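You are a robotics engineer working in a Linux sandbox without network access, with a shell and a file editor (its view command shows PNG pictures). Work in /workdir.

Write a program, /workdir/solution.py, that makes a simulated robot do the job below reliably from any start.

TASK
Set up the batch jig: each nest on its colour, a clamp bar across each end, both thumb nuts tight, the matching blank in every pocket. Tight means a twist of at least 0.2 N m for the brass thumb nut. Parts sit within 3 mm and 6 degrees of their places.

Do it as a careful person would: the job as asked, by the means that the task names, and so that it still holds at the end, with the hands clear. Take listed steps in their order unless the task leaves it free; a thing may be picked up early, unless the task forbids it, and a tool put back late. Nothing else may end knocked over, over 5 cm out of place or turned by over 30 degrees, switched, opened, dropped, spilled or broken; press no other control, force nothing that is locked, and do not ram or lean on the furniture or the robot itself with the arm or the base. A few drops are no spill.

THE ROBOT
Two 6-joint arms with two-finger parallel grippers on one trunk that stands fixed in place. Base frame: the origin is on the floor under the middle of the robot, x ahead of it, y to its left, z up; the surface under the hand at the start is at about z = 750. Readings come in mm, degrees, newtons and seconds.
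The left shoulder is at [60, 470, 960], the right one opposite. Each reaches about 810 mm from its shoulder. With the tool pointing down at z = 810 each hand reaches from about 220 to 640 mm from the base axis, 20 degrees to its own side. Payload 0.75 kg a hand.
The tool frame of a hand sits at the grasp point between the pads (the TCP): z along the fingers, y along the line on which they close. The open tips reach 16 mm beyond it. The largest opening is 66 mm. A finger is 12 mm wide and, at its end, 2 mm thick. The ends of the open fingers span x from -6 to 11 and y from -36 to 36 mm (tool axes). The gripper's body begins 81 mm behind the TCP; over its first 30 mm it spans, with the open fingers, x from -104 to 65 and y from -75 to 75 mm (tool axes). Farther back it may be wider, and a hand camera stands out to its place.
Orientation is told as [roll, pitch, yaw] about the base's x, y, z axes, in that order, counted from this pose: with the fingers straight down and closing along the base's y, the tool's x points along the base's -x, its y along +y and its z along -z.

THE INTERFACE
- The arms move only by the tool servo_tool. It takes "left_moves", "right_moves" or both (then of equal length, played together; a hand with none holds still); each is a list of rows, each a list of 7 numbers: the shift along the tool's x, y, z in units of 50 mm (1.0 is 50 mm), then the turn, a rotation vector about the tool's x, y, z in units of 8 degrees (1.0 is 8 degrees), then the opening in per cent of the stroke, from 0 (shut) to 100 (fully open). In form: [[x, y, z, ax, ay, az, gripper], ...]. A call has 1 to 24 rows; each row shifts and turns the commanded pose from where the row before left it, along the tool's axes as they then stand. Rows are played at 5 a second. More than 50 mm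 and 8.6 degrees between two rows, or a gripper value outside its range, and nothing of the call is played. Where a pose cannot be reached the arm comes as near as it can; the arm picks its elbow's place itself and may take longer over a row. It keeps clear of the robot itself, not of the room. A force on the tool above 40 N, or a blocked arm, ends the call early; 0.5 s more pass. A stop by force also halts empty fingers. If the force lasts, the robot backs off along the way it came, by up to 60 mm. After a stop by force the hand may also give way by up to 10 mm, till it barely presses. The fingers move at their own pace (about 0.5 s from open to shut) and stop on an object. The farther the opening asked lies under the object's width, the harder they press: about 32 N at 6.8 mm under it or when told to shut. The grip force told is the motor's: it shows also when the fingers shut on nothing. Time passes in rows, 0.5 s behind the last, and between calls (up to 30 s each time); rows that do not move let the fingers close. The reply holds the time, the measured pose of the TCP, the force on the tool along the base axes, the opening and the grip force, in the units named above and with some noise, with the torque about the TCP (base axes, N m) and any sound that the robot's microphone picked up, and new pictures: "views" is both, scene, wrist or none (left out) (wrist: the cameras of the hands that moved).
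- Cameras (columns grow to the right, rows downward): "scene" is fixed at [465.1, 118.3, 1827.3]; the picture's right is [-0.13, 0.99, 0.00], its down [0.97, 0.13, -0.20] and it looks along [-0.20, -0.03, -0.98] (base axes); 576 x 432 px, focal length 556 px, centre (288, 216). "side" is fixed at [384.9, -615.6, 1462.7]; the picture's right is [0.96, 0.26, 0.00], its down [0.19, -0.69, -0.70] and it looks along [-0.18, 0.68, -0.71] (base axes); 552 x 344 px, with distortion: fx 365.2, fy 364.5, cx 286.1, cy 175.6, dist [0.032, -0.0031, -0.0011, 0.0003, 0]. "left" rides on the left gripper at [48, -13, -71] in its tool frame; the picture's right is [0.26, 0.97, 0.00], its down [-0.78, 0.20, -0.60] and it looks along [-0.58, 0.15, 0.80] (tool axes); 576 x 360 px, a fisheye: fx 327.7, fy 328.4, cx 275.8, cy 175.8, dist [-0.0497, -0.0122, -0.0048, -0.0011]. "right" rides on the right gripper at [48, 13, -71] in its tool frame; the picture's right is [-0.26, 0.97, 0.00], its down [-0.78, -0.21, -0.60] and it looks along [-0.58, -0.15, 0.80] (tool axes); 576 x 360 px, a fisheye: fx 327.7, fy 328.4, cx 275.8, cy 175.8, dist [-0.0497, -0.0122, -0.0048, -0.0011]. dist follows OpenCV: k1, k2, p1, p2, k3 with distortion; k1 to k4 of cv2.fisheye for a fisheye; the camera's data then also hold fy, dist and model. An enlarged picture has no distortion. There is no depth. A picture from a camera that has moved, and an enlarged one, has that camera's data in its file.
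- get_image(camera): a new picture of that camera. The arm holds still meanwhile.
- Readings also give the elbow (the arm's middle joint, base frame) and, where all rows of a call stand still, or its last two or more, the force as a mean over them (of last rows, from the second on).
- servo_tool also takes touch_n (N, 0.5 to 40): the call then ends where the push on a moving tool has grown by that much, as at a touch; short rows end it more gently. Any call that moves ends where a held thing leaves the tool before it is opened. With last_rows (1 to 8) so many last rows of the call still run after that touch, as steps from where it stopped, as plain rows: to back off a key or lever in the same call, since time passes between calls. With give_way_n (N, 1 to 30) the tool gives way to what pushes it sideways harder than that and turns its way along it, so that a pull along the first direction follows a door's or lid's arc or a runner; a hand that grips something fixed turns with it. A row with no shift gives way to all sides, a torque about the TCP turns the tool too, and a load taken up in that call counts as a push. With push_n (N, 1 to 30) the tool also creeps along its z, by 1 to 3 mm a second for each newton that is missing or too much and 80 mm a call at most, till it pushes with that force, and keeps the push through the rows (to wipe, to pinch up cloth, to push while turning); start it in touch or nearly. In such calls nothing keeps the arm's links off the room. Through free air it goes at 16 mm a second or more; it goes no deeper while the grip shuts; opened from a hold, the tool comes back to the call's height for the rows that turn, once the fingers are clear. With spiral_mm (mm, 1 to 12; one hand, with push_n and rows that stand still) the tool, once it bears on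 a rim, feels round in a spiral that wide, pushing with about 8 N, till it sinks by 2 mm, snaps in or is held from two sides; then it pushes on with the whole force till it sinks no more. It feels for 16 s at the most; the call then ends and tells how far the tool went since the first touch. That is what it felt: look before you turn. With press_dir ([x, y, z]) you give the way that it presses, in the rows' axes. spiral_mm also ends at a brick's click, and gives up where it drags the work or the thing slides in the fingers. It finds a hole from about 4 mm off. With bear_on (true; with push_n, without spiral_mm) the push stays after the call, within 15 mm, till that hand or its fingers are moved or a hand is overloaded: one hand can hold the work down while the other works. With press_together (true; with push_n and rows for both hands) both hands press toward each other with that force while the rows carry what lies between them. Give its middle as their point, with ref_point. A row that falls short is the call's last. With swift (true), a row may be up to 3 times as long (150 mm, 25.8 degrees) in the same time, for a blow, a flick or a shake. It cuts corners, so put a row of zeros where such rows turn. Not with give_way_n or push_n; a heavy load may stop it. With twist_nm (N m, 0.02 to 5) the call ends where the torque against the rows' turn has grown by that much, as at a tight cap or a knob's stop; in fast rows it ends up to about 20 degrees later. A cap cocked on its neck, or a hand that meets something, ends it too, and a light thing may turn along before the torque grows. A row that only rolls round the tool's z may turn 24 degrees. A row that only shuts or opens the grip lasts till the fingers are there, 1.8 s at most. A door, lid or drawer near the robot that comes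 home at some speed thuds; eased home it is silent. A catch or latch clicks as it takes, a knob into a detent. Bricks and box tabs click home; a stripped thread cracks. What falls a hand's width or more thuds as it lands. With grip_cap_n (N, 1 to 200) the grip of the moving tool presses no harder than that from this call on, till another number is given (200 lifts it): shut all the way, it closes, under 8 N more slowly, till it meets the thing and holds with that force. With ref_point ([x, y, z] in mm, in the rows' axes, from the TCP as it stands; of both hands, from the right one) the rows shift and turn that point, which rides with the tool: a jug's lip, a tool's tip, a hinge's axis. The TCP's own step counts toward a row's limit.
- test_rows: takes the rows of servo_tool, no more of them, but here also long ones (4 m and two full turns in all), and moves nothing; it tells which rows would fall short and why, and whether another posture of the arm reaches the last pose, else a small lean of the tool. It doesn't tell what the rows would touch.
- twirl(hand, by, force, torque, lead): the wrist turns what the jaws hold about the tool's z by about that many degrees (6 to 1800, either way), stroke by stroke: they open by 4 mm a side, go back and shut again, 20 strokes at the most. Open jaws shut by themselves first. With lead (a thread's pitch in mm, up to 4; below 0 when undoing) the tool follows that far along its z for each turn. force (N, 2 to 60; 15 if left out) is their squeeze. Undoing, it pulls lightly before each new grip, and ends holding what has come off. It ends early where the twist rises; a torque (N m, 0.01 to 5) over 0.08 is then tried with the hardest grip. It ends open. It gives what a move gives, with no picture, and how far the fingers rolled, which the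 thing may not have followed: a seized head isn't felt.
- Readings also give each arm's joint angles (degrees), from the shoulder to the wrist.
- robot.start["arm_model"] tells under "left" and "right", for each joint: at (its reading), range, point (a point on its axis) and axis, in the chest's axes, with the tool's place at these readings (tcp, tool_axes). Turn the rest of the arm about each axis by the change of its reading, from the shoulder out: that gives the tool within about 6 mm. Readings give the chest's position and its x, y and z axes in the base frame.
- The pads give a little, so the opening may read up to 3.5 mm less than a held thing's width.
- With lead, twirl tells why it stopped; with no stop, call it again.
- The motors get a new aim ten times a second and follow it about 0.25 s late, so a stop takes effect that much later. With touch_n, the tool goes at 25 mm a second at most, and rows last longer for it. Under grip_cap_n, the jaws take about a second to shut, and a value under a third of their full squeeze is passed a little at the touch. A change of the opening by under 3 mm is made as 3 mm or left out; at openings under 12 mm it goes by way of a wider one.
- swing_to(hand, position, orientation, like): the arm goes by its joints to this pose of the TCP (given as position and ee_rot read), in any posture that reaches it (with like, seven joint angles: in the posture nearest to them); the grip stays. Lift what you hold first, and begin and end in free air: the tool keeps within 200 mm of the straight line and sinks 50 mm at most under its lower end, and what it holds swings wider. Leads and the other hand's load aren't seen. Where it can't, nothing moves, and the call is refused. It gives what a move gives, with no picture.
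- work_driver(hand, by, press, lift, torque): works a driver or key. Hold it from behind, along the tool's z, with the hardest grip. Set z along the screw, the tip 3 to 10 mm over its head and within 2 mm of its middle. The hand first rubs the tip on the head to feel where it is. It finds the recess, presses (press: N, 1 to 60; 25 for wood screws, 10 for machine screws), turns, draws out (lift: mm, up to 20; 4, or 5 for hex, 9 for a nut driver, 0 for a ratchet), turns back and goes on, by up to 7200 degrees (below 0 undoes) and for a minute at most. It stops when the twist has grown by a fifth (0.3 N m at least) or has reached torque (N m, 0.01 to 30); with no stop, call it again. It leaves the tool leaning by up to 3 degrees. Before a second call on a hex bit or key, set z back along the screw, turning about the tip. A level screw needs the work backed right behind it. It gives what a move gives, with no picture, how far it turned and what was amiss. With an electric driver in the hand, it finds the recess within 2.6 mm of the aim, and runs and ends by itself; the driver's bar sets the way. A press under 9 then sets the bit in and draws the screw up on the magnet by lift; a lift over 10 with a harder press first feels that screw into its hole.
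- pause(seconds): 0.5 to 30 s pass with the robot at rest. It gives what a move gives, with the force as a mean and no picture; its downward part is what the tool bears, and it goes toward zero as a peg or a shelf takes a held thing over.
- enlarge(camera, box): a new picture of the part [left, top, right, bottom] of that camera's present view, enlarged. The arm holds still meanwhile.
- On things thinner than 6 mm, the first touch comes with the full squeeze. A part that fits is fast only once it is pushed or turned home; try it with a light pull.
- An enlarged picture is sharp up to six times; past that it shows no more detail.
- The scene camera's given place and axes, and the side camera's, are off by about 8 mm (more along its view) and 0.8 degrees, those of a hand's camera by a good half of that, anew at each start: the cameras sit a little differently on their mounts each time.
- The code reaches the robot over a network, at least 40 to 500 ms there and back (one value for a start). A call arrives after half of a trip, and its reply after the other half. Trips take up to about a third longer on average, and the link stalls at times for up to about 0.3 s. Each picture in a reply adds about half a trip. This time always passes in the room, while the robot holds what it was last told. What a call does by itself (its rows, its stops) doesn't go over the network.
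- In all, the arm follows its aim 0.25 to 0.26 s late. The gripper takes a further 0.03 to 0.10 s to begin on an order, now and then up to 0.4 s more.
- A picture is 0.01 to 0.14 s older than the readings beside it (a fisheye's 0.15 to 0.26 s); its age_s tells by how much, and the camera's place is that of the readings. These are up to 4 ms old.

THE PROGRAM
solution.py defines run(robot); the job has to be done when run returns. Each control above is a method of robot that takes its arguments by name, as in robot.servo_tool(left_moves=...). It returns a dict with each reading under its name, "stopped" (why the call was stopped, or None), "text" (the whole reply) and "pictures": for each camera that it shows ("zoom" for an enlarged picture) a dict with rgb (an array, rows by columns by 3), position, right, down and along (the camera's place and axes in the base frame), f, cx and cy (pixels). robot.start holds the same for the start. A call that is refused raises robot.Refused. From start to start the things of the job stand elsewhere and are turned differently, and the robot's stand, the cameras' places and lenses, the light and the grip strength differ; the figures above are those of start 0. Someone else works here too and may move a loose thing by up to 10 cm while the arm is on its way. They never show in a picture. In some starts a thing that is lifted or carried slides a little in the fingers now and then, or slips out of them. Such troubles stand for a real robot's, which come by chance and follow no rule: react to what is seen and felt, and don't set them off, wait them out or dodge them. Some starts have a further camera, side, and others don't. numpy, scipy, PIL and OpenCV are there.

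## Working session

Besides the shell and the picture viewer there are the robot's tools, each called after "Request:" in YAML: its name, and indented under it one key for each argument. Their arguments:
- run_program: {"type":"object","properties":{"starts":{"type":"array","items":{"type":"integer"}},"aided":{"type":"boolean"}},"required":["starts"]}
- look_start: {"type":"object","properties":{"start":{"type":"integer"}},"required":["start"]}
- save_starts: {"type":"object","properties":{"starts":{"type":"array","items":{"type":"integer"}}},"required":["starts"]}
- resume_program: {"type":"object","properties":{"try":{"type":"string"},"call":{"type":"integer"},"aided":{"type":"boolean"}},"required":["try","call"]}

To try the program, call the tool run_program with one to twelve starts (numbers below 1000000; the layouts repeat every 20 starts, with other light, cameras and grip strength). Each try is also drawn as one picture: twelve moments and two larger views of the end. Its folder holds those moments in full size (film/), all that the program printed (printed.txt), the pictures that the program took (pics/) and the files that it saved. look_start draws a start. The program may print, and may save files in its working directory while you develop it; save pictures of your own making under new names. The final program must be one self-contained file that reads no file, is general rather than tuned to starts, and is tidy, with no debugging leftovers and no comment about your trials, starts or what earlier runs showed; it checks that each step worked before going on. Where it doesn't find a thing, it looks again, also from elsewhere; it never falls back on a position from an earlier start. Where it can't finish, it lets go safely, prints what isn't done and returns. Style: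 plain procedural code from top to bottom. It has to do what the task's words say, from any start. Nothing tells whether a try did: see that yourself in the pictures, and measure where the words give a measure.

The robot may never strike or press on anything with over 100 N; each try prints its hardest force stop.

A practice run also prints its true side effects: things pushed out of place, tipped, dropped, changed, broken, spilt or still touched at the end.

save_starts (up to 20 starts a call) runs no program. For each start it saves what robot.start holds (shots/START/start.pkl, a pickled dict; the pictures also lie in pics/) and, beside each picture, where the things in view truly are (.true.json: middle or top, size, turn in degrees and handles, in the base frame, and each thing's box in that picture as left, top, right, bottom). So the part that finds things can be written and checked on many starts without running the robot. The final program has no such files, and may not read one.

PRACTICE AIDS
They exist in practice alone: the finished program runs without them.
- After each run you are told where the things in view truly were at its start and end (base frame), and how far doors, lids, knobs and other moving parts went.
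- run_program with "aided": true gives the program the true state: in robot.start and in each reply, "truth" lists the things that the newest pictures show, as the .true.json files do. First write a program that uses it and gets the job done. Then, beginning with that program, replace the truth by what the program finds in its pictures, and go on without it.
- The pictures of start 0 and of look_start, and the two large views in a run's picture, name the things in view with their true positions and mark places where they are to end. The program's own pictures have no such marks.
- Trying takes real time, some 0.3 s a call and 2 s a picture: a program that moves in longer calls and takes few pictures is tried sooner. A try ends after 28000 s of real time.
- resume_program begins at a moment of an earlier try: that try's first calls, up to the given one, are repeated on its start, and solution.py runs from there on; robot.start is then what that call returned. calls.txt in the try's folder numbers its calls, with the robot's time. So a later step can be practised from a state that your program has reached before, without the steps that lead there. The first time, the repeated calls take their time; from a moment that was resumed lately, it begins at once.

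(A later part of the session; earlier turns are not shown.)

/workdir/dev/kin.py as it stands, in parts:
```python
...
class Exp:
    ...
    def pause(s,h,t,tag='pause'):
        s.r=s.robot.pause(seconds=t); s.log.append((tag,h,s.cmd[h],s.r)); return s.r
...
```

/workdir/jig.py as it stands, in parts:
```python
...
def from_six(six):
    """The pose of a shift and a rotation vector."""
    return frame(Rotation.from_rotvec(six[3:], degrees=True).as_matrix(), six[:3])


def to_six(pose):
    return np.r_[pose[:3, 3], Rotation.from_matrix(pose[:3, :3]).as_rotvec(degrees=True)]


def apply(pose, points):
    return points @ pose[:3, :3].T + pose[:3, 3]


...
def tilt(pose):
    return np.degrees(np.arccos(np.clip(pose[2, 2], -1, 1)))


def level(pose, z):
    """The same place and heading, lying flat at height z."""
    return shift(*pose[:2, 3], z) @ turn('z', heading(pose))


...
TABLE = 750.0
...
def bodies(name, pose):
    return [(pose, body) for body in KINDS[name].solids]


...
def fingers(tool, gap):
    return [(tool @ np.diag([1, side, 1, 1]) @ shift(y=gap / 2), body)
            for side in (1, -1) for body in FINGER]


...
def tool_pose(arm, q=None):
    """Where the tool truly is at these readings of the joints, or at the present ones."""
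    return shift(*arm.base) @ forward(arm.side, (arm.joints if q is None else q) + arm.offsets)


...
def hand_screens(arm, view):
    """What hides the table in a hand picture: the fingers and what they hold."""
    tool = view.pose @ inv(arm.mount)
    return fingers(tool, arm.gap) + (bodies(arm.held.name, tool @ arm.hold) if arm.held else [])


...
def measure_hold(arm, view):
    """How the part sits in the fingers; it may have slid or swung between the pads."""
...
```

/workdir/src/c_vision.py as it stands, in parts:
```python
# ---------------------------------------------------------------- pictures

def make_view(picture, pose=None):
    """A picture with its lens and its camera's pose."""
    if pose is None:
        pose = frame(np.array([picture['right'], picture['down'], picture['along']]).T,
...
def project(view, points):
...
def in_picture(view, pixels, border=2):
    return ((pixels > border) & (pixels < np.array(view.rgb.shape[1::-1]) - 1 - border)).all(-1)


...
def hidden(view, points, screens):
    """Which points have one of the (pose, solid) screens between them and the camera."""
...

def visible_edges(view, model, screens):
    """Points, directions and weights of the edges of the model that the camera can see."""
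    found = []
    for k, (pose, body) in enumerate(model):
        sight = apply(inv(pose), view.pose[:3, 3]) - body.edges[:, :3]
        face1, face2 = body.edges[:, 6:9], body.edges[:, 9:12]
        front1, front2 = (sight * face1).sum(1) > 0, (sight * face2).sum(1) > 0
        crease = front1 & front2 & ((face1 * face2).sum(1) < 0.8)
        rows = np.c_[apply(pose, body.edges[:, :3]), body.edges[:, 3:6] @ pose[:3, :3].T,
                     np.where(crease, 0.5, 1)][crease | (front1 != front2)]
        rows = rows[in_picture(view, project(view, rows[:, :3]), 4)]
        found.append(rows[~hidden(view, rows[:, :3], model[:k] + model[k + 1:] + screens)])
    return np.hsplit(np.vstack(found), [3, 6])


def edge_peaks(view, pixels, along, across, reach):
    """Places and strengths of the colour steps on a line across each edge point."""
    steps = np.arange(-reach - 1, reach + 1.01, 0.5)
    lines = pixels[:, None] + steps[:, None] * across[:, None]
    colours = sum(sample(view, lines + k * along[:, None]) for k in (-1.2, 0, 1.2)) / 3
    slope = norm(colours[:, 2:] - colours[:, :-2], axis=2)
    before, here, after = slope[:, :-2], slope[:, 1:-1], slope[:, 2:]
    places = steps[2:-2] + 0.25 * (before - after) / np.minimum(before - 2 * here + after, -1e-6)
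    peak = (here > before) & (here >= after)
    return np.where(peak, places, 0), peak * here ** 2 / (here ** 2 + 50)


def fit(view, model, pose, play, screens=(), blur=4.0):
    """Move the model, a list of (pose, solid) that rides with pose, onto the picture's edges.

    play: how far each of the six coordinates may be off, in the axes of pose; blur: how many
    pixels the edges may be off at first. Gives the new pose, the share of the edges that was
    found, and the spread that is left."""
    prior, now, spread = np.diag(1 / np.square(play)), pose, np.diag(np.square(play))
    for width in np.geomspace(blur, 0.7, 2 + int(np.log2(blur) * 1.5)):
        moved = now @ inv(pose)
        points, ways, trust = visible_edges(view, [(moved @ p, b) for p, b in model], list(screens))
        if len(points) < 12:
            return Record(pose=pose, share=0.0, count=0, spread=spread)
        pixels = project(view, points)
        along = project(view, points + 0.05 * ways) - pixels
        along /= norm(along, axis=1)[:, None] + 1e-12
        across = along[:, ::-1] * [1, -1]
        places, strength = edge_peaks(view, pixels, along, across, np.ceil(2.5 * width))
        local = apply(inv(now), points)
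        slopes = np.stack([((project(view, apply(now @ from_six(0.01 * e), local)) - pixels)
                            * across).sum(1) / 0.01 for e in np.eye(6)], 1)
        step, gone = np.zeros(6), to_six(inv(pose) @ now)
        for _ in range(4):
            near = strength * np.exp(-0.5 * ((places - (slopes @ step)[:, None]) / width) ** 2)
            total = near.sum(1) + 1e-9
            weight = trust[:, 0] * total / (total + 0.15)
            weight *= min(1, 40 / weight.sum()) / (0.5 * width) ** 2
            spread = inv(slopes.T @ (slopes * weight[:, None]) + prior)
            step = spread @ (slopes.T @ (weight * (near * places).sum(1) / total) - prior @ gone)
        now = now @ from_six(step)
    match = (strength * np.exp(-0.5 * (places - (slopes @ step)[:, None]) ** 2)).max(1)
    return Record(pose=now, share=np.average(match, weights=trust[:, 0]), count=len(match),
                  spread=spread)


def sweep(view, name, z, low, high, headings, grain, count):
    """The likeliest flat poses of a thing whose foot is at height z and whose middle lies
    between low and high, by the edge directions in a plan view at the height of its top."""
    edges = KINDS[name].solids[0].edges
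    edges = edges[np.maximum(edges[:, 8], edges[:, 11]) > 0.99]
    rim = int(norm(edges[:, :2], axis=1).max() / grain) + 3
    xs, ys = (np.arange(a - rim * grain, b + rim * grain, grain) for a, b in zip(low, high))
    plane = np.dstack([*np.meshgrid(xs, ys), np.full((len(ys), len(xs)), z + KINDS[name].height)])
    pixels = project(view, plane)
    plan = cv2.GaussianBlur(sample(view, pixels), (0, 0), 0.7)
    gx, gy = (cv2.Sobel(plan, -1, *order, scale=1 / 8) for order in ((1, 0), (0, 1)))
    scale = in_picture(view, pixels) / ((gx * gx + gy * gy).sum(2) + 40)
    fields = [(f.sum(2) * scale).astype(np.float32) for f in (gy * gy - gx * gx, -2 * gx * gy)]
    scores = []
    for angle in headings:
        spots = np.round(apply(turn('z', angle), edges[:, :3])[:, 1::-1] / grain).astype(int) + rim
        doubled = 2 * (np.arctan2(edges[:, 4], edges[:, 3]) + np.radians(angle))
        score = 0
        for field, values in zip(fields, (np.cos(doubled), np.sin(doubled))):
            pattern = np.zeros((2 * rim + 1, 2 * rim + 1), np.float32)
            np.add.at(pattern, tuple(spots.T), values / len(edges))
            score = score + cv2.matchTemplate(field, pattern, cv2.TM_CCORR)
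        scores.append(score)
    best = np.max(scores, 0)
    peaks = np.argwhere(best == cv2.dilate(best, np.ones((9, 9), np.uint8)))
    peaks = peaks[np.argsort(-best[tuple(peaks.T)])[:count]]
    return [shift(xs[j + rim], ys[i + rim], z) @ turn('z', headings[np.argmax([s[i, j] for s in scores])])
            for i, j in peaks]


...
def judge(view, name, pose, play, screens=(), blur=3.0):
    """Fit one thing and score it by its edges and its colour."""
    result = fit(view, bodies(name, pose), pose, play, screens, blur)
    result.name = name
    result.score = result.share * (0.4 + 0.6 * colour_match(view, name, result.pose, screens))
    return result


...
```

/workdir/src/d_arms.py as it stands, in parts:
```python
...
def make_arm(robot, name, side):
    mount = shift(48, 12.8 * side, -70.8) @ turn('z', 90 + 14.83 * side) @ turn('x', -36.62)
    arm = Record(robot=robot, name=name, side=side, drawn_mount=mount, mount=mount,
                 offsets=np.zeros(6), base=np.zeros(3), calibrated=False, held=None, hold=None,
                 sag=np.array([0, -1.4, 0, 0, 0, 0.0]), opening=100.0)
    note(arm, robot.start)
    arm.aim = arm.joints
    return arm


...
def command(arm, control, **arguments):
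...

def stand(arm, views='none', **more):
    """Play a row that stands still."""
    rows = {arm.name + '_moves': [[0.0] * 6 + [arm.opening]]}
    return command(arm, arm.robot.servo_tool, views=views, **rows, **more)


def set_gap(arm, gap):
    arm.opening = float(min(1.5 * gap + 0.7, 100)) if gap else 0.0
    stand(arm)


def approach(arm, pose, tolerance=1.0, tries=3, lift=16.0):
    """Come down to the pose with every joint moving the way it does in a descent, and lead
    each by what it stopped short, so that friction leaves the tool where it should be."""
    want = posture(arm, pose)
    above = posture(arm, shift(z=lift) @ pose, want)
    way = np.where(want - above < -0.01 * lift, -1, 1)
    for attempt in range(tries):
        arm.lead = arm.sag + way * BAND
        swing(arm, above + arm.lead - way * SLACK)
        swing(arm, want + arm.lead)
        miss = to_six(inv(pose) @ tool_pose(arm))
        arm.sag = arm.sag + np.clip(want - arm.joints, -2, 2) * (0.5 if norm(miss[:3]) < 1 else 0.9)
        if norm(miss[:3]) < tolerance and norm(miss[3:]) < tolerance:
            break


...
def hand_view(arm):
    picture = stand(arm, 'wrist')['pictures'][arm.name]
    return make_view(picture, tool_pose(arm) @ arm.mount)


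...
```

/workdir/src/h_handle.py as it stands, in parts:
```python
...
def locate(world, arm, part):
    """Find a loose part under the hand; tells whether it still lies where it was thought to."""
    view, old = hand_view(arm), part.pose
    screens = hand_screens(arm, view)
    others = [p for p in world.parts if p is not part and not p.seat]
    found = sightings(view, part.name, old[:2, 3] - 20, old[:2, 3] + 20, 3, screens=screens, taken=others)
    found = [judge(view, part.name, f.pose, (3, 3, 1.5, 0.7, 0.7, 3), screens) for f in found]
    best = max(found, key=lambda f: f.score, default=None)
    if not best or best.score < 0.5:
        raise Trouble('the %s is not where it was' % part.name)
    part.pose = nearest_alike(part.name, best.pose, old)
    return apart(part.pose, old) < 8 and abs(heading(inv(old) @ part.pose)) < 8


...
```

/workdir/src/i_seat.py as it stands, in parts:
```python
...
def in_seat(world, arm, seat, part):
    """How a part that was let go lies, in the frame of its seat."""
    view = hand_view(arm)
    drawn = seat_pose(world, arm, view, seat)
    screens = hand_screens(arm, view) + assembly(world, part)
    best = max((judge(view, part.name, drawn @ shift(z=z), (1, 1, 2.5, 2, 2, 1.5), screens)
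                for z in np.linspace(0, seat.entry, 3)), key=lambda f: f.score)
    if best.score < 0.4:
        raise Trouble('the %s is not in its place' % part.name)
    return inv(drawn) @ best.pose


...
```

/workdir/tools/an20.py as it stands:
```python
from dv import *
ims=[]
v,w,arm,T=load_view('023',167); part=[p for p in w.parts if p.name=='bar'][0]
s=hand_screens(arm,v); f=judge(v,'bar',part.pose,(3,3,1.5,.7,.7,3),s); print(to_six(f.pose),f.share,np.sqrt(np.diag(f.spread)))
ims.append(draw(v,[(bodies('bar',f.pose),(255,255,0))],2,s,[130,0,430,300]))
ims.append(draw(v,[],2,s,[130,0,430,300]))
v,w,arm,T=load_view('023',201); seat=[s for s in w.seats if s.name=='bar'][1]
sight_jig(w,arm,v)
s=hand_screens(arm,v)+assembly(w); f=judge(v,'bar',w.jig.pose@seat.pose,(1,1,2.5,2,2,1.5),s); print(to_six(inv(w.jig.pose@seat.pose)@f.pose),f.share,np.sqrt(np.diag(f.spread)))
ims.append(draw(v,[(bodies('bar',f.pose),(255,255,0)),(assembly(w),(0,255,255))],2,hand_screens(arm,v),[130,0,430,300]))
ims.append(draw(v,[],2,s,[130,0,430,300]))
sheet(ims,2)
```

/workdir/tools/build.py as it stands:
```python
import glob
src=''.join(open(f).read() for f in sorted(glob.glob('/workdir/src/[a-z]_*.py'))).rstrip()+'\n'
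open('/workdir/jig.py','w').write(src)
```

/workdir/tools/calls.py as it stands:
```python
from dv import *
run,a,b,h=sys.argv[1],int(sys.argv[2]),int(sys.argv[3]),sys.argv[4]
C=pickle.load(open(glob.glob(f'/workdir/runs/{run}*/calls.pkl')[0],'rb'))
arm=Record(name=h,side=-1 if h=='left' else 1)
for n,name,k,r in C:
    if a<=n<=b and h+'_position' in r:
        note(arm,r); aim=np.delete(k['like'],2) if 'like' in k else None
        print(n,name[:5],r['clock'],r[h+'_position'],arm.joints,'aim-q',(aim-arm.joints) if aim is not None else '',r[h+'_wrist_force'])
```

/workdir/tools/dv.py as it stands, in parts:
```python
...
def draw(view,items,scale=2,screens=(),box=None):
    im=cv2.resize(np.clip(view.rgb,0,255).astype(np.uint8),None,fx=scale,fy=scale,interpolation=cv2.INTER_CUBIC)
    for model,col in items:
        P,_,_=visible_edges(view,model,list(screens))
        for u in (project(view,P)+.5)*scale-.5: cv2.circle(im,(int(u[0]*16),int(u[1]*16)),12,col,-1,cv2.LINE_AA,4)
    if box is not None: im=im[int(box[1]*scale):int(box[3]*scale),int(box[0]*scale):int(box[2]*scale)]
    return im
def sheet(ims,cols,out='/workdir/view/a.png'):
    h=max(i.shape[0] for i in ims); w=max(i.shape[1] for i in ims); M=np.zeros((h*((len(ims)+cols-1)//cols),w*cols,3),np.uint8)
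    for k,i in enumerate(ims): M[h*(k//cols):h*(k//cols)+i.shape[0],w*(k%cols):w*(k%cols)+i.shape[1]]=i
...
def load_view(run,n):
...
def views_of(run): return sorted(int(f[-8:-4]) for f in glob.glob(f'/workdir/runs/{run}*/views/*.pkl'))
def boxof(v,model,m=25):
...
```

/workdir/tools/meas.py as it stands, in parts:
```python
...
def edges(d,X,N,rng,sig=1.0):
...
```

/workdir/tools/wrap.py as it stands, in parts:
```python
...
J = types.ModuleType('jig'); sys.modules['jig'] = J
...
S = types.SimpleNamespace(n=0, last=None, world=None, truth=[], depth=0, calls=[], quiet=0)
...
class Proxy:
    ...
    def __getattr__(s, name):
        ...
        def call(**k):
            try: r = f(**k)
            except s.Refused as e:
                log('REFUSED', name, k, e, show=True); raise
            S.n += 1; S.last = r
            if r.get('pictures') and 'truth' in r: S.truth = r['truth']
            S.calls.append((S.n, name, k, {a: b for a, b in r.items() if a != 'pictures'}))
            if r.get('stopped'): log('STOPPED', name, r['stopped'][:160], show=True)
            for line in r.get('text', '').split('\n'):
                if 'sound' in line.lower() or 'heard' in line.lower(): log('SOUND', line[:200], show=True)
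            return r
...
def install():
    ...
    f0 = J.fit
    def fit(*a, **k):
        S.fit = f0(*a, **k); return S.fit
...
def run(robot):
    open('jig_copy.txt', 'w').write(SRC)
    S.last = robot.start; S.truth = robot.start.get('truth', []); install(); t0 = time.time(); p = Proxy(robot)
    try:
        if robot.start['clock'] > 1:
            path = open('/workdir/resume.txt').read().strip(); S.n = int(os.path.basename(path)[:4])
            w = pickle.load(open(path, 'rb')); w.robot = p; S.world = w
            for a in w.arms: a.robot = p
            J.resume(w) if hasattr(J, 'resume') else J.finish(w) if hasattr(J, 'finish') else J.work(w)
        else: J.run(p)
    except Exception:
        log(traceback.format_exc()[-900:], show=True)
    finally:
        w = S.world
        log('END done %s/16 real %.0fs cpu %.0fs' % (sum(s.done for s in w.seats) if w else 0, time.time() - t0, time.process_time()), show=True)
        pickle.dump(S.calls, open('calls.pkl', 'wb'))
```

View /workdir/view/a.png

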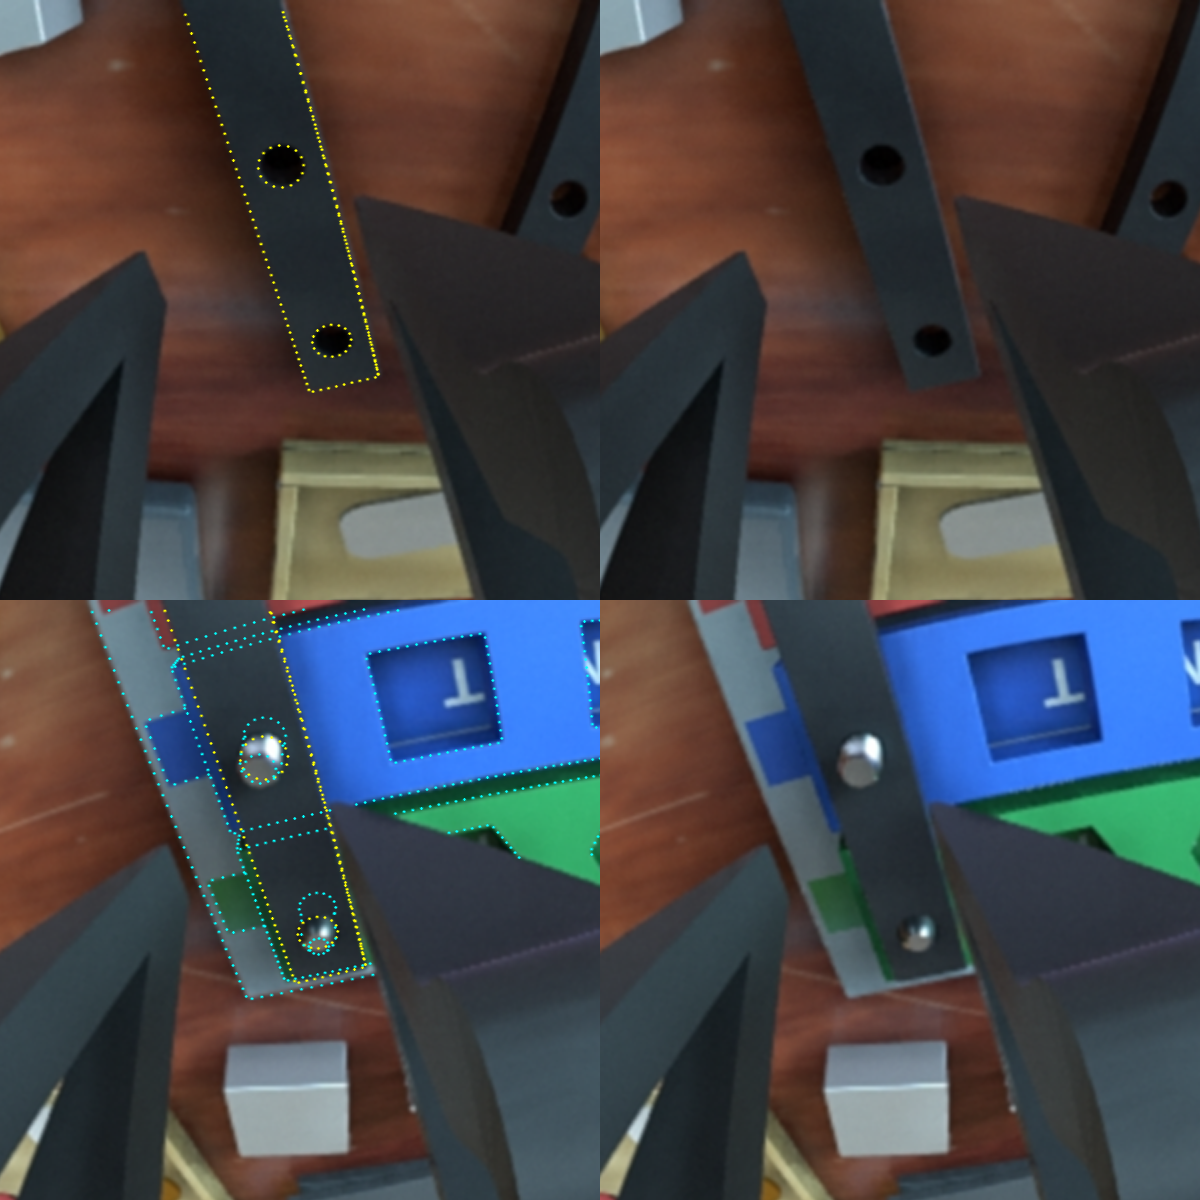

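```bash
cd /workdir && python - <<'EOF'
p='src/c_vision.py'; s=open(p).read()
old=s[s.index('def visible_edges'):s.index('def edge_peaks')]
new='''def visible_edges(view, model, screens):
    """The edges of the model that the camera can see: points, directions, the way out of the
    body where they are its outline, and weights."""
    found = []
    for k, (pose, body) in enumerate(model):
        sight = apply(inv(pose), view.pose[:3, 3]) - body.edges[:, :3]
        face1, face2 = body.edges[:, 6:9], body.edges[:, 9:12]
        front1, front2 = ((sight * face).sum(1) / norm(sight, axis=1) for face in (face1, face2))
        crease = (np.minimum(front1, front2) > 0.15) & ((face1 * face2).sum(1) < 0.8)
        outward = (face1 + face2) * (front1 * front2 < 0)[:, None]
        rows = np.c_[apply(pose, body.edges[:, :3]), body.edges[:, 3:6] @ pose[:3, :3].T,
                     outward @ pose[:3, :3].T, np.where(crease, 0.5, 1)]
        rows = rows[crease | ((front1 > 0) != (front2 > 0))]
        rows = rows[in_picture(view, project(view, rows[:, :3]), 4)]
        found.append(rows[~hidden(view, rows[:, :3], model[:k] + model[k + 1:] + screens)])
    return np.hsplit(np.vstack(found), [3, 6, 9])


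'''
s=s.replace(old,new)
old=s[s.index('def fit('):s.index('def sweep')]
new='''def fit(view, model, pose, play, screens=(), blur=4.0):
    """Move the model, a list of (pose, solid) that rides with pose, onto the picture's edges.

    play: how far each of the six coordinates may be off, in the axes of pose; blur: how many
    pixels the edges may be off at first. A seventh coordinate lets the outline swell or shrink
    a little, as light and shadow make it. Gives the new pose, the share of the edges that was
    found, and the spread that is left."""
    prior, now = np.diag(1 / np.square([*play, SWELL])), pose
    for width in np.geomspace(blur, 0.7, 2 + int(np.log2(blur) * 1.5)):
        moved = now @ inv(pose)
        points, ways, outward, trust = visible_edges(view, [(moved @ p, b) for p, b in model], list(screens))
        if len(points) < 12:
            return Record(pose=pose, share=0.0, count=0, spread=np.diag(np.square(play)))
        pixels = project(view, points)
        along = project(view, points + 0.05 * ways) - pixels
        along /= norm(along, axis=1)[:, None] + 1e-12
        across = along[:, ::-1] * [1, -1]
        places, strength = edge_peaks(view, pixels, along, across, np.ceil(2.5 * width))
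        local = apply(inv(now), points)
        nudged = [apply(now @ from_six(0.01 * e), local) for e in np.eye(6)] + [points + 0.01 * outward]
        slopes = np.stack([((project(view, p) - pixels) * across).sum(1) / 0.01 for p in nudged], 1)
        slopes[:, 6] = np.sign(slopes[:, 6].round(3))
        step, gone = np.zeros(7), np.r_[to_six(inv(pose) @ now), 0]
        for _ in range(4):
            near = strength * np.exp(-0.5 * ((places - (slopes @ step)[:, None]) / width) ** 2)
            total = near.sum(1) + 1e-9
            weight = trust[:, 0] * total / (total + 0.15)
            weight *= min(1, 40 / weight.sum()) / (0.5 * width) ** 2
            spread = inv(slopes.T @ (slopes * weight[:, None]) + prior)
            step = spread @ (slopes.T @ (weight * (near * places).sum(1) / total) - prior @ gone)
        now = now @ from_six(step[:6])
    match = (strength * np.exp(-0.5 * (places - (slopes @ step)[:, None]) ** 2)).max(1)
    return Record(pose=now, share=np.average(match, weights=trust[:, 0]), count=len(match),
                  spread=spread[:6, :6], swell=step[6])


'''
s=s.replace(old,new).replace('''# ---------------------------------------------------------------- pictures
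''','''# ---------------------------------------------------------------- pictures

SWELL = 0.25    # pixels

''')
open(p,'w').write(s)
p='src/d_arms.py'; s=open(p).read()
s=s.replace('''    picture = stand(arm, 'wrist')['pictures'][arm.name]
''','''    command(arm, arm.robot.pause, seconds=0.5)
    picture = arm.robot.get_image(camera=arm.name)['pictures'][arm.name]
''')
old=s[s.index('def stand('):s.index('def approach')]
new='''def set_gap(arm, gap):
    opening = float(min(1.5 * gap + 0.7, 100)) if gap else 0.0
    command(arm, arm.robot.servo_tool, views='none', **{arm.name + '_moves': [[0.0] * 6 + [opening]]})


'''
s=s.replace(old,new).replace(", 0.0]), opening=100.0)",", 0.0]))")
open(p,'w').write(s)
p='tools/dv.py'; s=open(p).read()
s=s.replace("P,_,_=visible_edges","P,*_=visible_edges"); open(p,'w').write(s)
p='tools/wrap.py'; s=open(p).read()
s=s.replace("            try: r = f(**k)\n","            t0 = time.time()\n            try: r = f(**k)\n")
s=s.replace("S.n += 1; S.last = r\n","S.n += 1; S.last = dict(S.last, **r); r['real'] = time.time() - t0\n")
open(p,'w').write(s)
EOF
cat > tools/an21.py <<'EOF'
from dv import *
run=sys.argv[1]
for sw in (0.01,0.25,0.6):
  J.SWELL=sw; print('SWELL',sw)
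  for n in views_of(run):
    v,w,arm,T=load_view(run,n)
    if not arm or not arm.calibrated or arm.held: continue
    s=hand_screens(arm,v); out=[]
    for p in w.parts:
        if p.seat or not in_picture(v,project(v,p.pose[:3,3]),20) or norm(p.pose[:3,3]-v.pose[:3,3])>190: continue
        f=judge(v,p.name,level(p.pose,TABLE),(3,3,1.5,.7,.7,3),s,6)
        if f.score>.5: out.append('%s z%.1f t%.1f sw%.2f sh%.2f'%(p.name,f.pose[2,3]-750,tilt(f.pose),f.swell,f.share))
    if out: print(n,arm.name,' | '.join(out))
EOF
cd tools && python an20.py && python an21.py 023
```

```text
[ 449.55 -360.6   747.83   -1.49   -0.76   18.66] 0.6784399484605058 [0.31 0.08 0.64 0.48 0.35 0.07]
[ 0.22 -0.19  0.35 -1.38  1.58 -0.39] 0.7267371543000294 [0.4  0.11 0.78 0.67 0.41 0.1 ]
SWELL 0.01
51 left blue nest z0.8 t0.6 sw0.00 sh0.90 | green nest z1.8 t0.5 sw0.00 sh0.92 | red nest z1.1 t0.4 sw0.00 sh0.90
77 left red nest z14.1 t0.1 sw0.00 sh0.77
81 left green nest z2.0 t0.6 sw0.01 sh0.89
107 left green nest z14.9 t0.3 sw0.01 sh0.85
110 left blue nest z1.6 t0.3 sw0.00 sh0.92
163 left blue nest z15.5 t0.3 sw0.00 sh0.64
167 right seal z-1.9 t1.7 sw-0.00 sh0.69 | bar z-2.7 t1.9 sw-0.00 sh0.68 | bar z-0.5 t0.2 sw-0.00 sh0.85
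201 right bar z17.6 t4.1 sw0.01 sh0.53 | seal z-1.5 t0.6 sw-0.00 sh0.71
SWELL 0.25
51 left blue nest z0.7 t0.6 sw0.03 sh0.90 | green nest z0.9 t0.2 sw0.35 sh0.94 | red nest z0.5 t0.3 sw0.48 sh0.93
81 left green nest z0.9 t0.0 sw0.67 sh0.95
107 left green nest z14.1 t0.2 sw0.54 sh0.83
110 left blue nest z0.7 t0.3 sw0.52 sh0.95
163 left blue nest z13.3 t0.8 sw1.03 sh0.66
167 right seal z-1.1 t1.7 sw-0.23 sh0.69 | bar z-2.2 t1.7 sw-0.12 sh0.68 | bar z-0.4 t0.3 sw-0.03 sh0.85
201 right seal z-0.8 t0.5 sw-0.18 sh0.71
SWELL 0.6
51 left blue nest z0.7 t0.6 sw0.03 sh0.90 | green nest z0.8 t0.3 sw0.44 sh0.94 | red nest z0.4 t0.3 sw0.56 sh0.94
81 left green nest z0.7 t0.1 sw0.78 sh0.95
110 left blue nest z0.5 t0.3 sw0.63 sh0.95
167 right seal z-0.3 t1.6 sw-0.44 sh0.69 | bar z-2.2 t1.6 sw-0.14 sh0.68 | bar z-0.4 t0.3 sw-0.03 sh0.85
201 right seal z-0.4 t0.5 sw-0.25 sh0.71
```

```bash
cd /workdir && sed -i 's/^SWELL = 0.25 /SWELL = 0.4 /' src/c_vision.py && sed -i 's/(3, 3, 1.5, 0.7, 0.7, 3)/(3, 3, 1, 0.5, 0.5, 3)/' src/h_handle.py && sed -i 's/(1, 1, 2.5, 2, 2, 1.5)/(1, 1, 1.5, 1, 1, 1.5)/' src/i_seat.py && python tools/build.py && ls runs/023_start7/ck && echo /workdir/runs/023_start7/ck/0163.pkl > resume.txt; wc -l runs/023_start7/calls.txt
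```

```text
0000.pkl
0047.pkl
0077.pkl
0107.pkl
0163.pkl
201 runs/023_start7/calls.txt
```

Request:
resume_program:
  try: "023_start7"
  call: 163
  aided: true

```text
start 7: the program ran to its end; ended at 400 s after 140 calls; force stops 0; side effects: none; picture: runs/024_start7/film.png
truly, at the start (base frame, mm): jig plate middle [440.0, 40.0, 771.0], turned -90.0 degrees; red nest middle [419.0, 315.0, 755.0], turned 4.0 degrees; brass seal middle [391.0, -125.0, 762.0], turned 21.0 degrees; brass seal middle [513.0, -435.0, 762.0], turned -25.0 degrees; brass seal middle [452.0, -219.0, 762.0], turned -88.0 degrees; blue nest middle [387.0, 390.0, 755.0], turned 5.0 degrees; aluminium cube middle [421.0, -405.0, 762.0], turned -172.0 degrees; aluminium cube middle [309.0, -355.0, 762.0], turned 6.0 degrees; aluminium cube middle [377.0, -213.0, 762.0], turned 43.0 degrees; green nest middle [423.0, 217.0, 755.0], turned 1.0 degrees; copper hexagon middle [314.0, -164.0, 762.0], turned -22.0 degrees; copper hexagon middle [327.0, -63.0, 762.0], turned -151.0 degrees; copper hexagon middle [367.0, -408.0, 762.0], turned 76.0 degrees; clamp bar middle [461.0, -286.0, 755.0], turned -9.0 degrees; clamp bar middle [460.0, -349.0, 755.0], turned 18.0 degrees; brass thumb nut middle [314.0, -258.0, 760.0], turned -172.0 degrees
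truly, at the end (base frame, mm): jig plate middle [440.0, 39.0, 771.0], turned -90.0 degrees; red nest middle [394.0, 39.0, 769.0], turned 90.0 degrees; brass seal middle [391.0, -125.0, 762.0], turned 21.0 degrees; brass seal middle [513.0, -435.0, 762.0], turned -25.0 degrees; brass seal middle [452.0, -219.0, 762.0], turned -88.0 degrees; blue nest middle [439.0, 39.0, 769.0], turned 90.0 degrees; aluminium cube middle [421.0, -405.0, 762.0], turned -172.0 degrees; aluminium cube middle [309.0, -355.0, 762.0], turned 6.0 degrees; aluminium cube middle [377.0, -213.0, 762.0], turned 43.0 degrees; green nest middle [485.0, 40.0, 769.0], turned 90.0 degrees; copper hexagon middle [314.0, -164.0, 762.0], turned -22.0 degrees; copper hexagon middle [327.0, -63.0, 762.0], turned -151.0 degrees; copper hexagon middle [367.0, -408.0, 762.0], turned 76.0 degrees; clamp bar middle [440.0, 123.0, 779.0], turned 180.0 degrees; clamp bar middle [439.0, -45.0, 779.0], turned 0.0 degrees; brass thumb nut middle [314.0, -258.0, 760.0], turned -172.0 degrees
 303  399.7       STOPPED swing_to stopped (right hand): the held thing left the tool; the commanded pose is now the measured one
 303  399.7       TROUBLE in swing : the right arm was stopped: stopped (right hand): the held thing left the tool; the commanded pose is now the measured one
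 303  399.7 Traceback (most recent call last):
  File "/workdir/tools/wrap.py", line 109, in run
    J.resume(w) if hasattr(J, 'resume') else J.finish(w) if hasattr(J, 'finish') else J.work(w)
                                                                                      ~~~~~~^^^
  File "jig.py", line 1229, in work
  File "/workdir/tools/wrap.py", line 54, in g
    try: r = f(*a, **k)
             ~^^^^^^^^^
  File "jig.py", line 1148, in insert
  File "jig.py", line 1124, in line_up
  File "/workdir/tools/wrap.py", line 54, in g
    try: r = f(*a, **k)
             ~^^^^^^^^^
  File "jig.py", line 543, in approach
  File "/workdir/tools/wrap.py", line 54, in g
    try: r = f(*a, **k)
             ~^^^^^^^^^
  File "jig.py", line 526, in swing
jig.Trouble: the right arm was stopped: stopped (right hand): the held thing left the tool; the commanded pose is now the measured one

 303  399.7 END done 5/16 real 220s cpu 5s
```

```bash
cd /workdir; cut -c1-190 runs/024_start7/log.txt | grep -v "find_jig" | head -110; cat > tools/times.py <<'EOF'
import pickle,sys,glob,collections
C=pickle.load(open(glob.glob(f'/workdir/runs/{sys.argv[1]}*/calls.pkl')[0],'rb'))
D=collections.defaultdict(list)
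for n,name,k,r in C: D[name].append(r['real'])
for k,v in D.items(): print(k,len(v),'%.2f'%(sum(v)/len(v)),'%.0f'%sum(v))
EOF
python tools/times.py 024
```

```text
 163  229.8 plan  
 163  229.8 plan -> bar SEAT [84.  0.] cost 0.60 | right lean 0 off 0 q [48. 56. 51.  2. 71. 47.] 
 163  229.8 pick bar [ 449.3 -361.7  750. ] h18.6 t0.0 right lean 0 off 0 q [ 16.  31. 105.   2.  41.  -3.]
 168  237.8   locate -> True [ 449.1 -360.6  748.4] h18.7 t1.0 true [460.0, -349.0] z750.0 yaw 18.0 tilt 0 
 172  242.8   approach -> miss [ 0.42 -0.25 -0.06  0.03  0.09 -0.29] 
 173  243.9   lower -> short -0.29 drift [-0.26  0.19] F [0.5, -0.8, 2.6] 
 176  247.3 pick -> True gap 17.4 (13 calls 0.2s)
 176  247.3 insert  
 181  252.8   measure_hold -> change [-0.42 -0.02  0.54  1.13  0.29 -0.23] share 0.83 gap 17.4 true [441.0, -44.0] z831.0 yaw 0.0 tilt 2 
 185  257.8   approach -> miss [-0.45 -0.02  0.06 -0.17  0.34  0.28] 
 187  259.1   measure_hold -> change [-0.11 -0.03  0.1  -0.88  0.16 -0.06] share 0.78 gap 17.4 true [438.0, -44.0] z793.0 yaw -1.0 tilt 0 
 187  259.1   sideways -> 1.98 [-1.24 -0.53 19.34 -1.34  0.29 -0.65] 
 193  266.2   approach -> miss [-0.19 -0.36 -0.    0.01 -0.13 -0.01] 
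 195  267.5   measure_hold -> change [ 0.07  0.01 -0.01  0.44 -0.05  0.02] share 0.82 gap 17.4 true [439.0, -44.0] z793.0 yaw 0.0 tilt 1 
 195  267.5   sideways -> 0.63 [-0.21 -0.32 19.95  0.39 -0.1   0.07] 
 196  269.0   lower -> short -1.10 drift [ 0.26 -0.34] F [-1.1, -3.1, 1.8] 
 197  270.0   lower -> short -0.49 drift [0.24 0.08] F [-0.2, -1.7, 1.3] 
 198  271.1   lower -> short -1.10 drift [0.13 0.57] F [-0.1, 0.4, 0.6] 
 199  272.1   lower -> short 1.19 drift [-0.12 -0.11] F [1.2, 0.2, 5.7] 
 204  277.1   in_seat -> [ 0.51 -0.08  0.04 -1.01  1.52 -0.18] true [440.0, -44.0] z774.0 yaw 0.0 tilt 0 
 204  277.1 insert -> done (28 calls 0.6s)
 204  277.1 plan  
 204  277.1 plan -> bar STAGE [286.8   9.3 750. ] h90.0 t0.0 cost 3.25 | right lean 0 off 0 q [ 64.  52.  63.   2.  63. -26.] 
 204  277.1 pick bar [ 450.1 -298.6  750. ] h171.4 t0.0 right lean 0 off 0 q [  25.   34.  100.    2.   44. -147.]
 208  284.4   locate -> True [ 449.8 -297.5  750. ] h171.3 t0.1 true [461.0, -286.0] z750.0 yaw -9.0 tilt 0 
 214  291.6   approach -> miss [ 0.44  0.84  0.26  0.07  0.04 -0.02] 
 215  292.7   lower -> short -0.09 drift [-0.85  0.13] F [1.4, 0.1, 0.8] 
 218  296.0 pick -> True gap 17.4 (14 calls 0.2s)
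 218  296.0 put_down  
 224  303.1   measure_hold -> change [ 0.33 -0.09 -0.19 -1.01  0.13 -0.03] share 0.84 gap 17.4 true [303.0, 23.0] z799.0 yaw -90.0 tilt 1 
 228  308.0   approach -> miss [0.31 0.35 0.26 0.06 0.13 0.19] 
 229  309.0   lower -> short 2.95 drift [-0.25 -0.24] F [-0.4, -2.7, 8.1] 
 232  312.4 put_down -> done (14 calls 0.1s)
 232  312.4 plan  
 232  312.4 plan -> bar SEAT [-84.   0.] cost 0.75 | left lean 0 off -22 q [46. 42. 79. -5. 58. 48.] 
 232  312.4 pick bar [286.2   8.7 750. ] h89.7 t0.0 left lean 0 off -22 q [ 65.  49.  70.  -5.  60. 157.]
 237  321.4   locate -> True [286.1  10.  750.1] h89.8 t0.3 true [300.0, 21.0] z750.0 yaw -90.0 tilt 0 
 241  326.5   approach -> miss [ 0.59  0.39 -0.38  0.06 -0.04  0.31] 
 242  327.6   lower -> short 0.21 drift [-0.4  -0.08] F [0.2, -0.2, 0.8] 
 245  331.1 pick -> True gap 17.7 (13 calls 0.2s)
 245  331.1 insert  
 248  334.7   measure_hold -> change [-0.13  0.07  0.46 -0.16  0.11 -0.33] share 0.80 gap 17.7 true [439.0, 122.0] z822.0 yaw 180.0 tilt 1 
 250  337.4   approach -> miss [ 0.53 -0.39  0.09  0.16 -0.17  0.03] 
 252  338.7   measure_hold -> change [ 0.17 -0.03 -0.09 -0.4  -0.07 -0.04] share 0.77 gap 17.7 true [438.0, 124.0] z791.0 yaw -180.0 tilt 1 
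 252  338.7   sideways -> 1.47 [-1.42 -0.2  17.83 -0.87  0.84 -0.05] 
 254  341.6   approach -> miss [-0.07 -0.51  0.08 -0.19  0.14  0.05] 
 256  342.9   measure_hold -> change [-0.03 -0.   -0.05 -0.18 -0.1  -0.02] share 0.78 gap 17.7 true [439.0, 123.0] z793.0 yaw -180.0 tilt 1 
 256  342.9   sideways -> 0.74 [-0.5  -0.59 20.12  0.09 -0.11 -0.03] 
 257  344.6   lower -> short 0.18 drift [0.19 0.46] F [0.6, 0.3, 1.3] 
 258  345.7   lower -> short 2.18 drift [ 0.27 -0.25] F [1.3, 1.2, 3.7] 
 262  349.1   measure_hold -> change [-0.07  0.02  0.16  0.46 -0.05  0.02] share 0.80 gap 17.7 true [442.0, 122.0] z806.0 yaw -180.0 tilt 1 
 264  351.8   approach -> miss [-0.07  0.63  0.24  0.09 -0.23 -0.15] 
 266  353.1   measure_hold -> change [ 0.07 -0.03 -0.1  -0.56 -0.06 -0.03] share 0.77 gap 17.7 true [438.0, 124.0] z792.0 yaw -180.0 tilt 1 
 266  353.1   sideways -> 1.78 [-1.65  0.59 18.63 -0.83  0.36  0.12] 
 268  355.9   approach -> miss [ 0.69 -0.04 -0.24  0.   -0.06  0.1 ] 
 270  357.2   measure_hold -> change [-0.03 -0.    0.03  0.13  0.    0.  ] share 0.77 gap 17.7 true [439.0, 123.0] z794.0 yaw -180.0 tilt 1 
 270  357.2   sideways -> 0.98 [-0.94 -0.32 20.57  0.14 -0.02 -0.05] 
 271  358.9   lower -> short 0.36 drift [0.21 0.39] F [0.2, -0.5, 1.0] 
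 272  359.9   lower -> short -0.70 drift [ 0.49 -0.08] F [1.6, 0.9, 1.1] 
 273  360.9   lower -> short 0.20 drift [-0.12  0.06] F [1.0, 0.3, 1.7] 
 274  362.0   lower -> short 1.90 drift [ 0.43 -0.08] F [-0.2, 1.7, 4.5] 
 279  366.6   in_seat -> [-0.2  -0.37  0.57 -1.62  0.16  0.08] true [440.0, 124.0] z774.0 yaw -180.0 tilt 0 
 279  366.6 insert -> done (34 calls 1.0s)
 279  366.6 plan  
 279  366.6 plan -> nut SEAT [84.  0.] cost 0.13 | right lean 8 off -3 q [49. 46. 65.  1. 59.  4.] 
 279  366.6 pick nut [ 340.1 -320.3  750. ] h-134.7 t0.0 right lean 8 off -3 q [ 30.  23. 119.  -1.  43. 167.]
 284  376.0   locate -> True [ 341.7 -318.3  754.1] h-134.7 t0.2 true [314.0, -258.0] z750.0 yaw -172.0 tilt 0 
 290  383.1   approach -> miss [ 0.09 -0.08 -0.02 -0.09 -0.01 -0.21] 
 291  384.2   lower -> short 0.18 drift [-0.71  0.06] F [0.5, 0.6, 1.0] 
 294  387.8 pick -> True gap 24.9 (15 calls 0.2s)
 294  387.8 insert  
 297  392.2   measure_hold -> change [ 0.32  0.04 -1.34 -1.14 -0.96 -0.08] share 0.31 gap 24.9 true [314.0, -258.0] z750.0 yaw -172.0 tilt 0 
 303  399.7       STOPPED swing_to stopped (right hand): the held thing left the tool; the commanded pose is now the measured one
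 303  399.7       TROUBLE in swing : the right arm was stopped: stopped (right hand): the held thing left the tool; the commanded pose is now the measured one
 303  399.7 Traceback (most recent call last):
  File "/workdir/tools/wrap.py", line 109, in run
    J.resume(w) if hasattr(J, 'resume') else J.finish(w) if hasattr(J, 'finish') else J.work(w)
                                                                                      ~~~~~~^^^
  File "jig.py", line 1229, in work
  File "/workdir/tools/wrap.py", line 54, in g
    try: r = f(*a, **k)
             ~^^^^^^^^^
  File "jig.py", line 1148, in insert
  File "jig.py", line 1124, in line_up
  File "/workdir/tools/wrap.py", line 54, in g
    try: r = f(*a, **k)
             ~^^^^^^^^^
  File "jig.py", line 543, in approach
  File "/workdir/tools/wrap.py", line 54, in g
    try: r = f(*a, **k)
             ~^^^^^^^^^
  File "jig.py", line 526, in swing
jig.Trouble: the right arm was stopped: stopped (right hand): the held thing left the tool; the commanded pose is now the measured one

 303  399.7 END done 5/16 real 220s cpu 5s
swing_to 95 1.67 158
servo_tool 11 1.90 21
pause 17 1.22 21
get_image 17 0.97 16
```

```bash
cd /workdir && cat > tools/an22.py <<'EOF'
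from dv import *
ims=[]
v,w,arm,T=load_view('024',284); part=min([p for p in w.parts if p.name=='nut'],key=lambda p:norm(p.pose[:2,3]-[340,-320]))
s=hand_screens(arm,v); f=judge(v,'nut',part.pose,(3,3,1,.5,.5,3),s); print(to_six(f.pose),f.share,f.swell)
b=boxof(v,bodies('nut',f.pose),30)
ims.append(draw(v,[(bodies('nut',f.pose),(255,0,0))],4,s,b)); ims.append(draw(v,[],4,s,b))
v,w,arm,T=load_view('024',297); measure_hold(arm,v); p=tool_pose(arm)@arm.hold
s=fingers(tool_pose(arm),arm.gap); b=boxof(v,bodies('nut',p),20)
ims.append(draw(v,[(bodies('nut',p),(255,0,0))],4,s,b)); ims.append(draw(v,[],4,s,b))
sheet(ims,2)
EOF
cd tools && python an22.py; python calls.py 024 294 303 right; grep -A3 " 297 " ../runs/024_start7/log.txt | cut -c1-200 | head -3
```

```text
[ 341.47 -318.43  753.65   -0.26   -0.12 -134.32] 0.8023802684311913 -0.2805152141519581
294 swing 387.8 [353.9, -299.5, 826.9] [ 30.62  16.1  117.3   -1.07  51.97 166.44] aim-q [ 0.08 -1.67 -0.62  0.09 -0.01 -0.23] [0.2, -0.2, -2.3]
295 swing 390.9 [437.2, -43.7, 858.3] [48.42 42.6  64.    0.26 63.36  4.23] aim-q [ 0.36 -0.71 -0.77  0.25 -0.31 -0.69] [-2.9, -3.4, -1.1]
296 pause 392.2 [436.6, -42.1, 858.2] [48.56 42.64 63.96  0.27 63.15  4.07] aim-q  [-2.2, -1.9, -0.6]
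298 swing 394.4 [446.3, -44.9, 866.7] [47.34 42.73 62.19  1.26 64.35  1.36] aim-q [-0.24 -0.78 -0.85  0.11 -0.18 -0.34] [-0.7, -2.0, -0.5]
299 swing 395.5 [435.4, -39.9, 824.2] [48.05 46.3  63.78  2.72 60.99  1.99] aim-q [ 0.35 -0.49  0.08  0.07 -0.32  0.39] [-0.1, -0.9, 6.9]
300 swing 396.7 [433.1, -42.7, 829.0] [48.17 46.18 62.88  2.24 63.47  1.25] aim-q [-1.07 -4.37 -1.58 -0.9   0.52 -0.25] [1.3, 7.1, -18.8]
301 swing 397.8 [433.3, -41.5, 827.9] [48.22 45.81 63.9   2.32 61.88  2.  ] aim-q [ 0.17 -0.14 -0.07  0.44 -1.39  0.37] [-3.5, -5.7, 13.1]
302 swing 398.9 [441.3, -40.9, 846.1] [47.82 44.67 62.55  1.8  62.92  1.46] aim-q [-0.89 -2.56 -1.4  -0.13  0.09 -0.48] [-0.5, 0.2, 0.0]
303 swing 399.7 [448.9, -43.7, 853.5] [47.14 44.19 62.09  1.57 62.97  1.39] aim-q [ 1.09  1.79  1.59  1.52 -3.46  0.95] [1.1, 1.1, 0.2]
 297  392.2   measure_hold -> change [ 0.32  0.04 -1.34 -1.14 -0.96 -0.08] share 0.31 gap 24.9 true [314.0, -258.0] z750.0 yaw -172.0 tilt 0 
 297  392.2   find_jig -> reach 0 share 0.82 n 790 moved [ 0.49 -0.89  0.2  -0.39  0.27  0.06] 
 303  399.7       STOPPED swing_to stopped (right hand): the held thing left the tool; the commanded pose is now the measured one
```

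View /workdir/view/a.png

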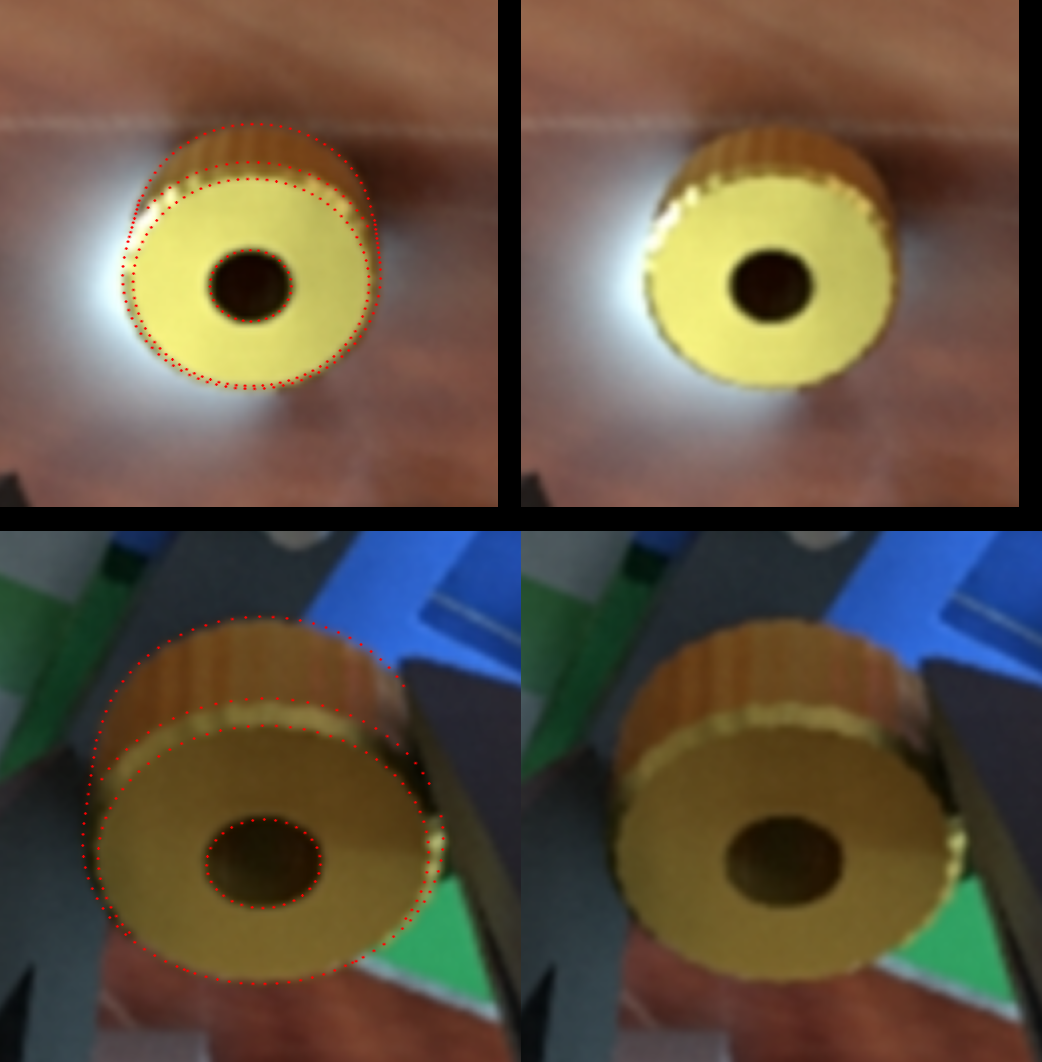

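```bash
cd /workdir && cat > solution.py <<'EOF'
import time
def run(robot):
    t=time.time(); robot.pause(seconds=20); print('%.1f %.1f'%(t%10000,time.time()%10000))
EOF
python - <<'EOF'
import json,glob
seen=set()
for f in glob.glob('/workdir/shots/*/pics/000_scene.true.json'):
    for t in json.load(open(f))['things']:
        k=(t['name'],tuple(t['size']),tuple(t['foot_top_z']))
        if k not in seen: seen.add(k); print(k,[a for a in t if a not in('name','size','centre','yaw','tilt','box','foot_top_z')])
EOF
```

```text
('jig plate', (226.0, 156.0, 42.0), (750.0, 792.0)) []
('red nest', (196.0, 41.0, 10.0), (750.0, 760.0)) []
('brass seal', (27.0, 27.0, 24.0), (750.0, 774.0)) []
('blue nest', (196.0, 41.0, 10.0), (750.0, 760.0)) []
('aluminium cube', (24.0, 24.0, 24.0), (750.0, 774.0)) []
('green nest', (196.0, 41.0, 10.0), (750.0, 760.0)) []
('copper hexagon', (29.0, 25.0, 24.0), (750.0, 774.0)) []
('clamp bar', (118.0, 18.0, 10.0), (750.0, 760.0)) []
('brass thumb nut', (26.0, 26.0, 21.0), (750.0, 771.0)) []
```

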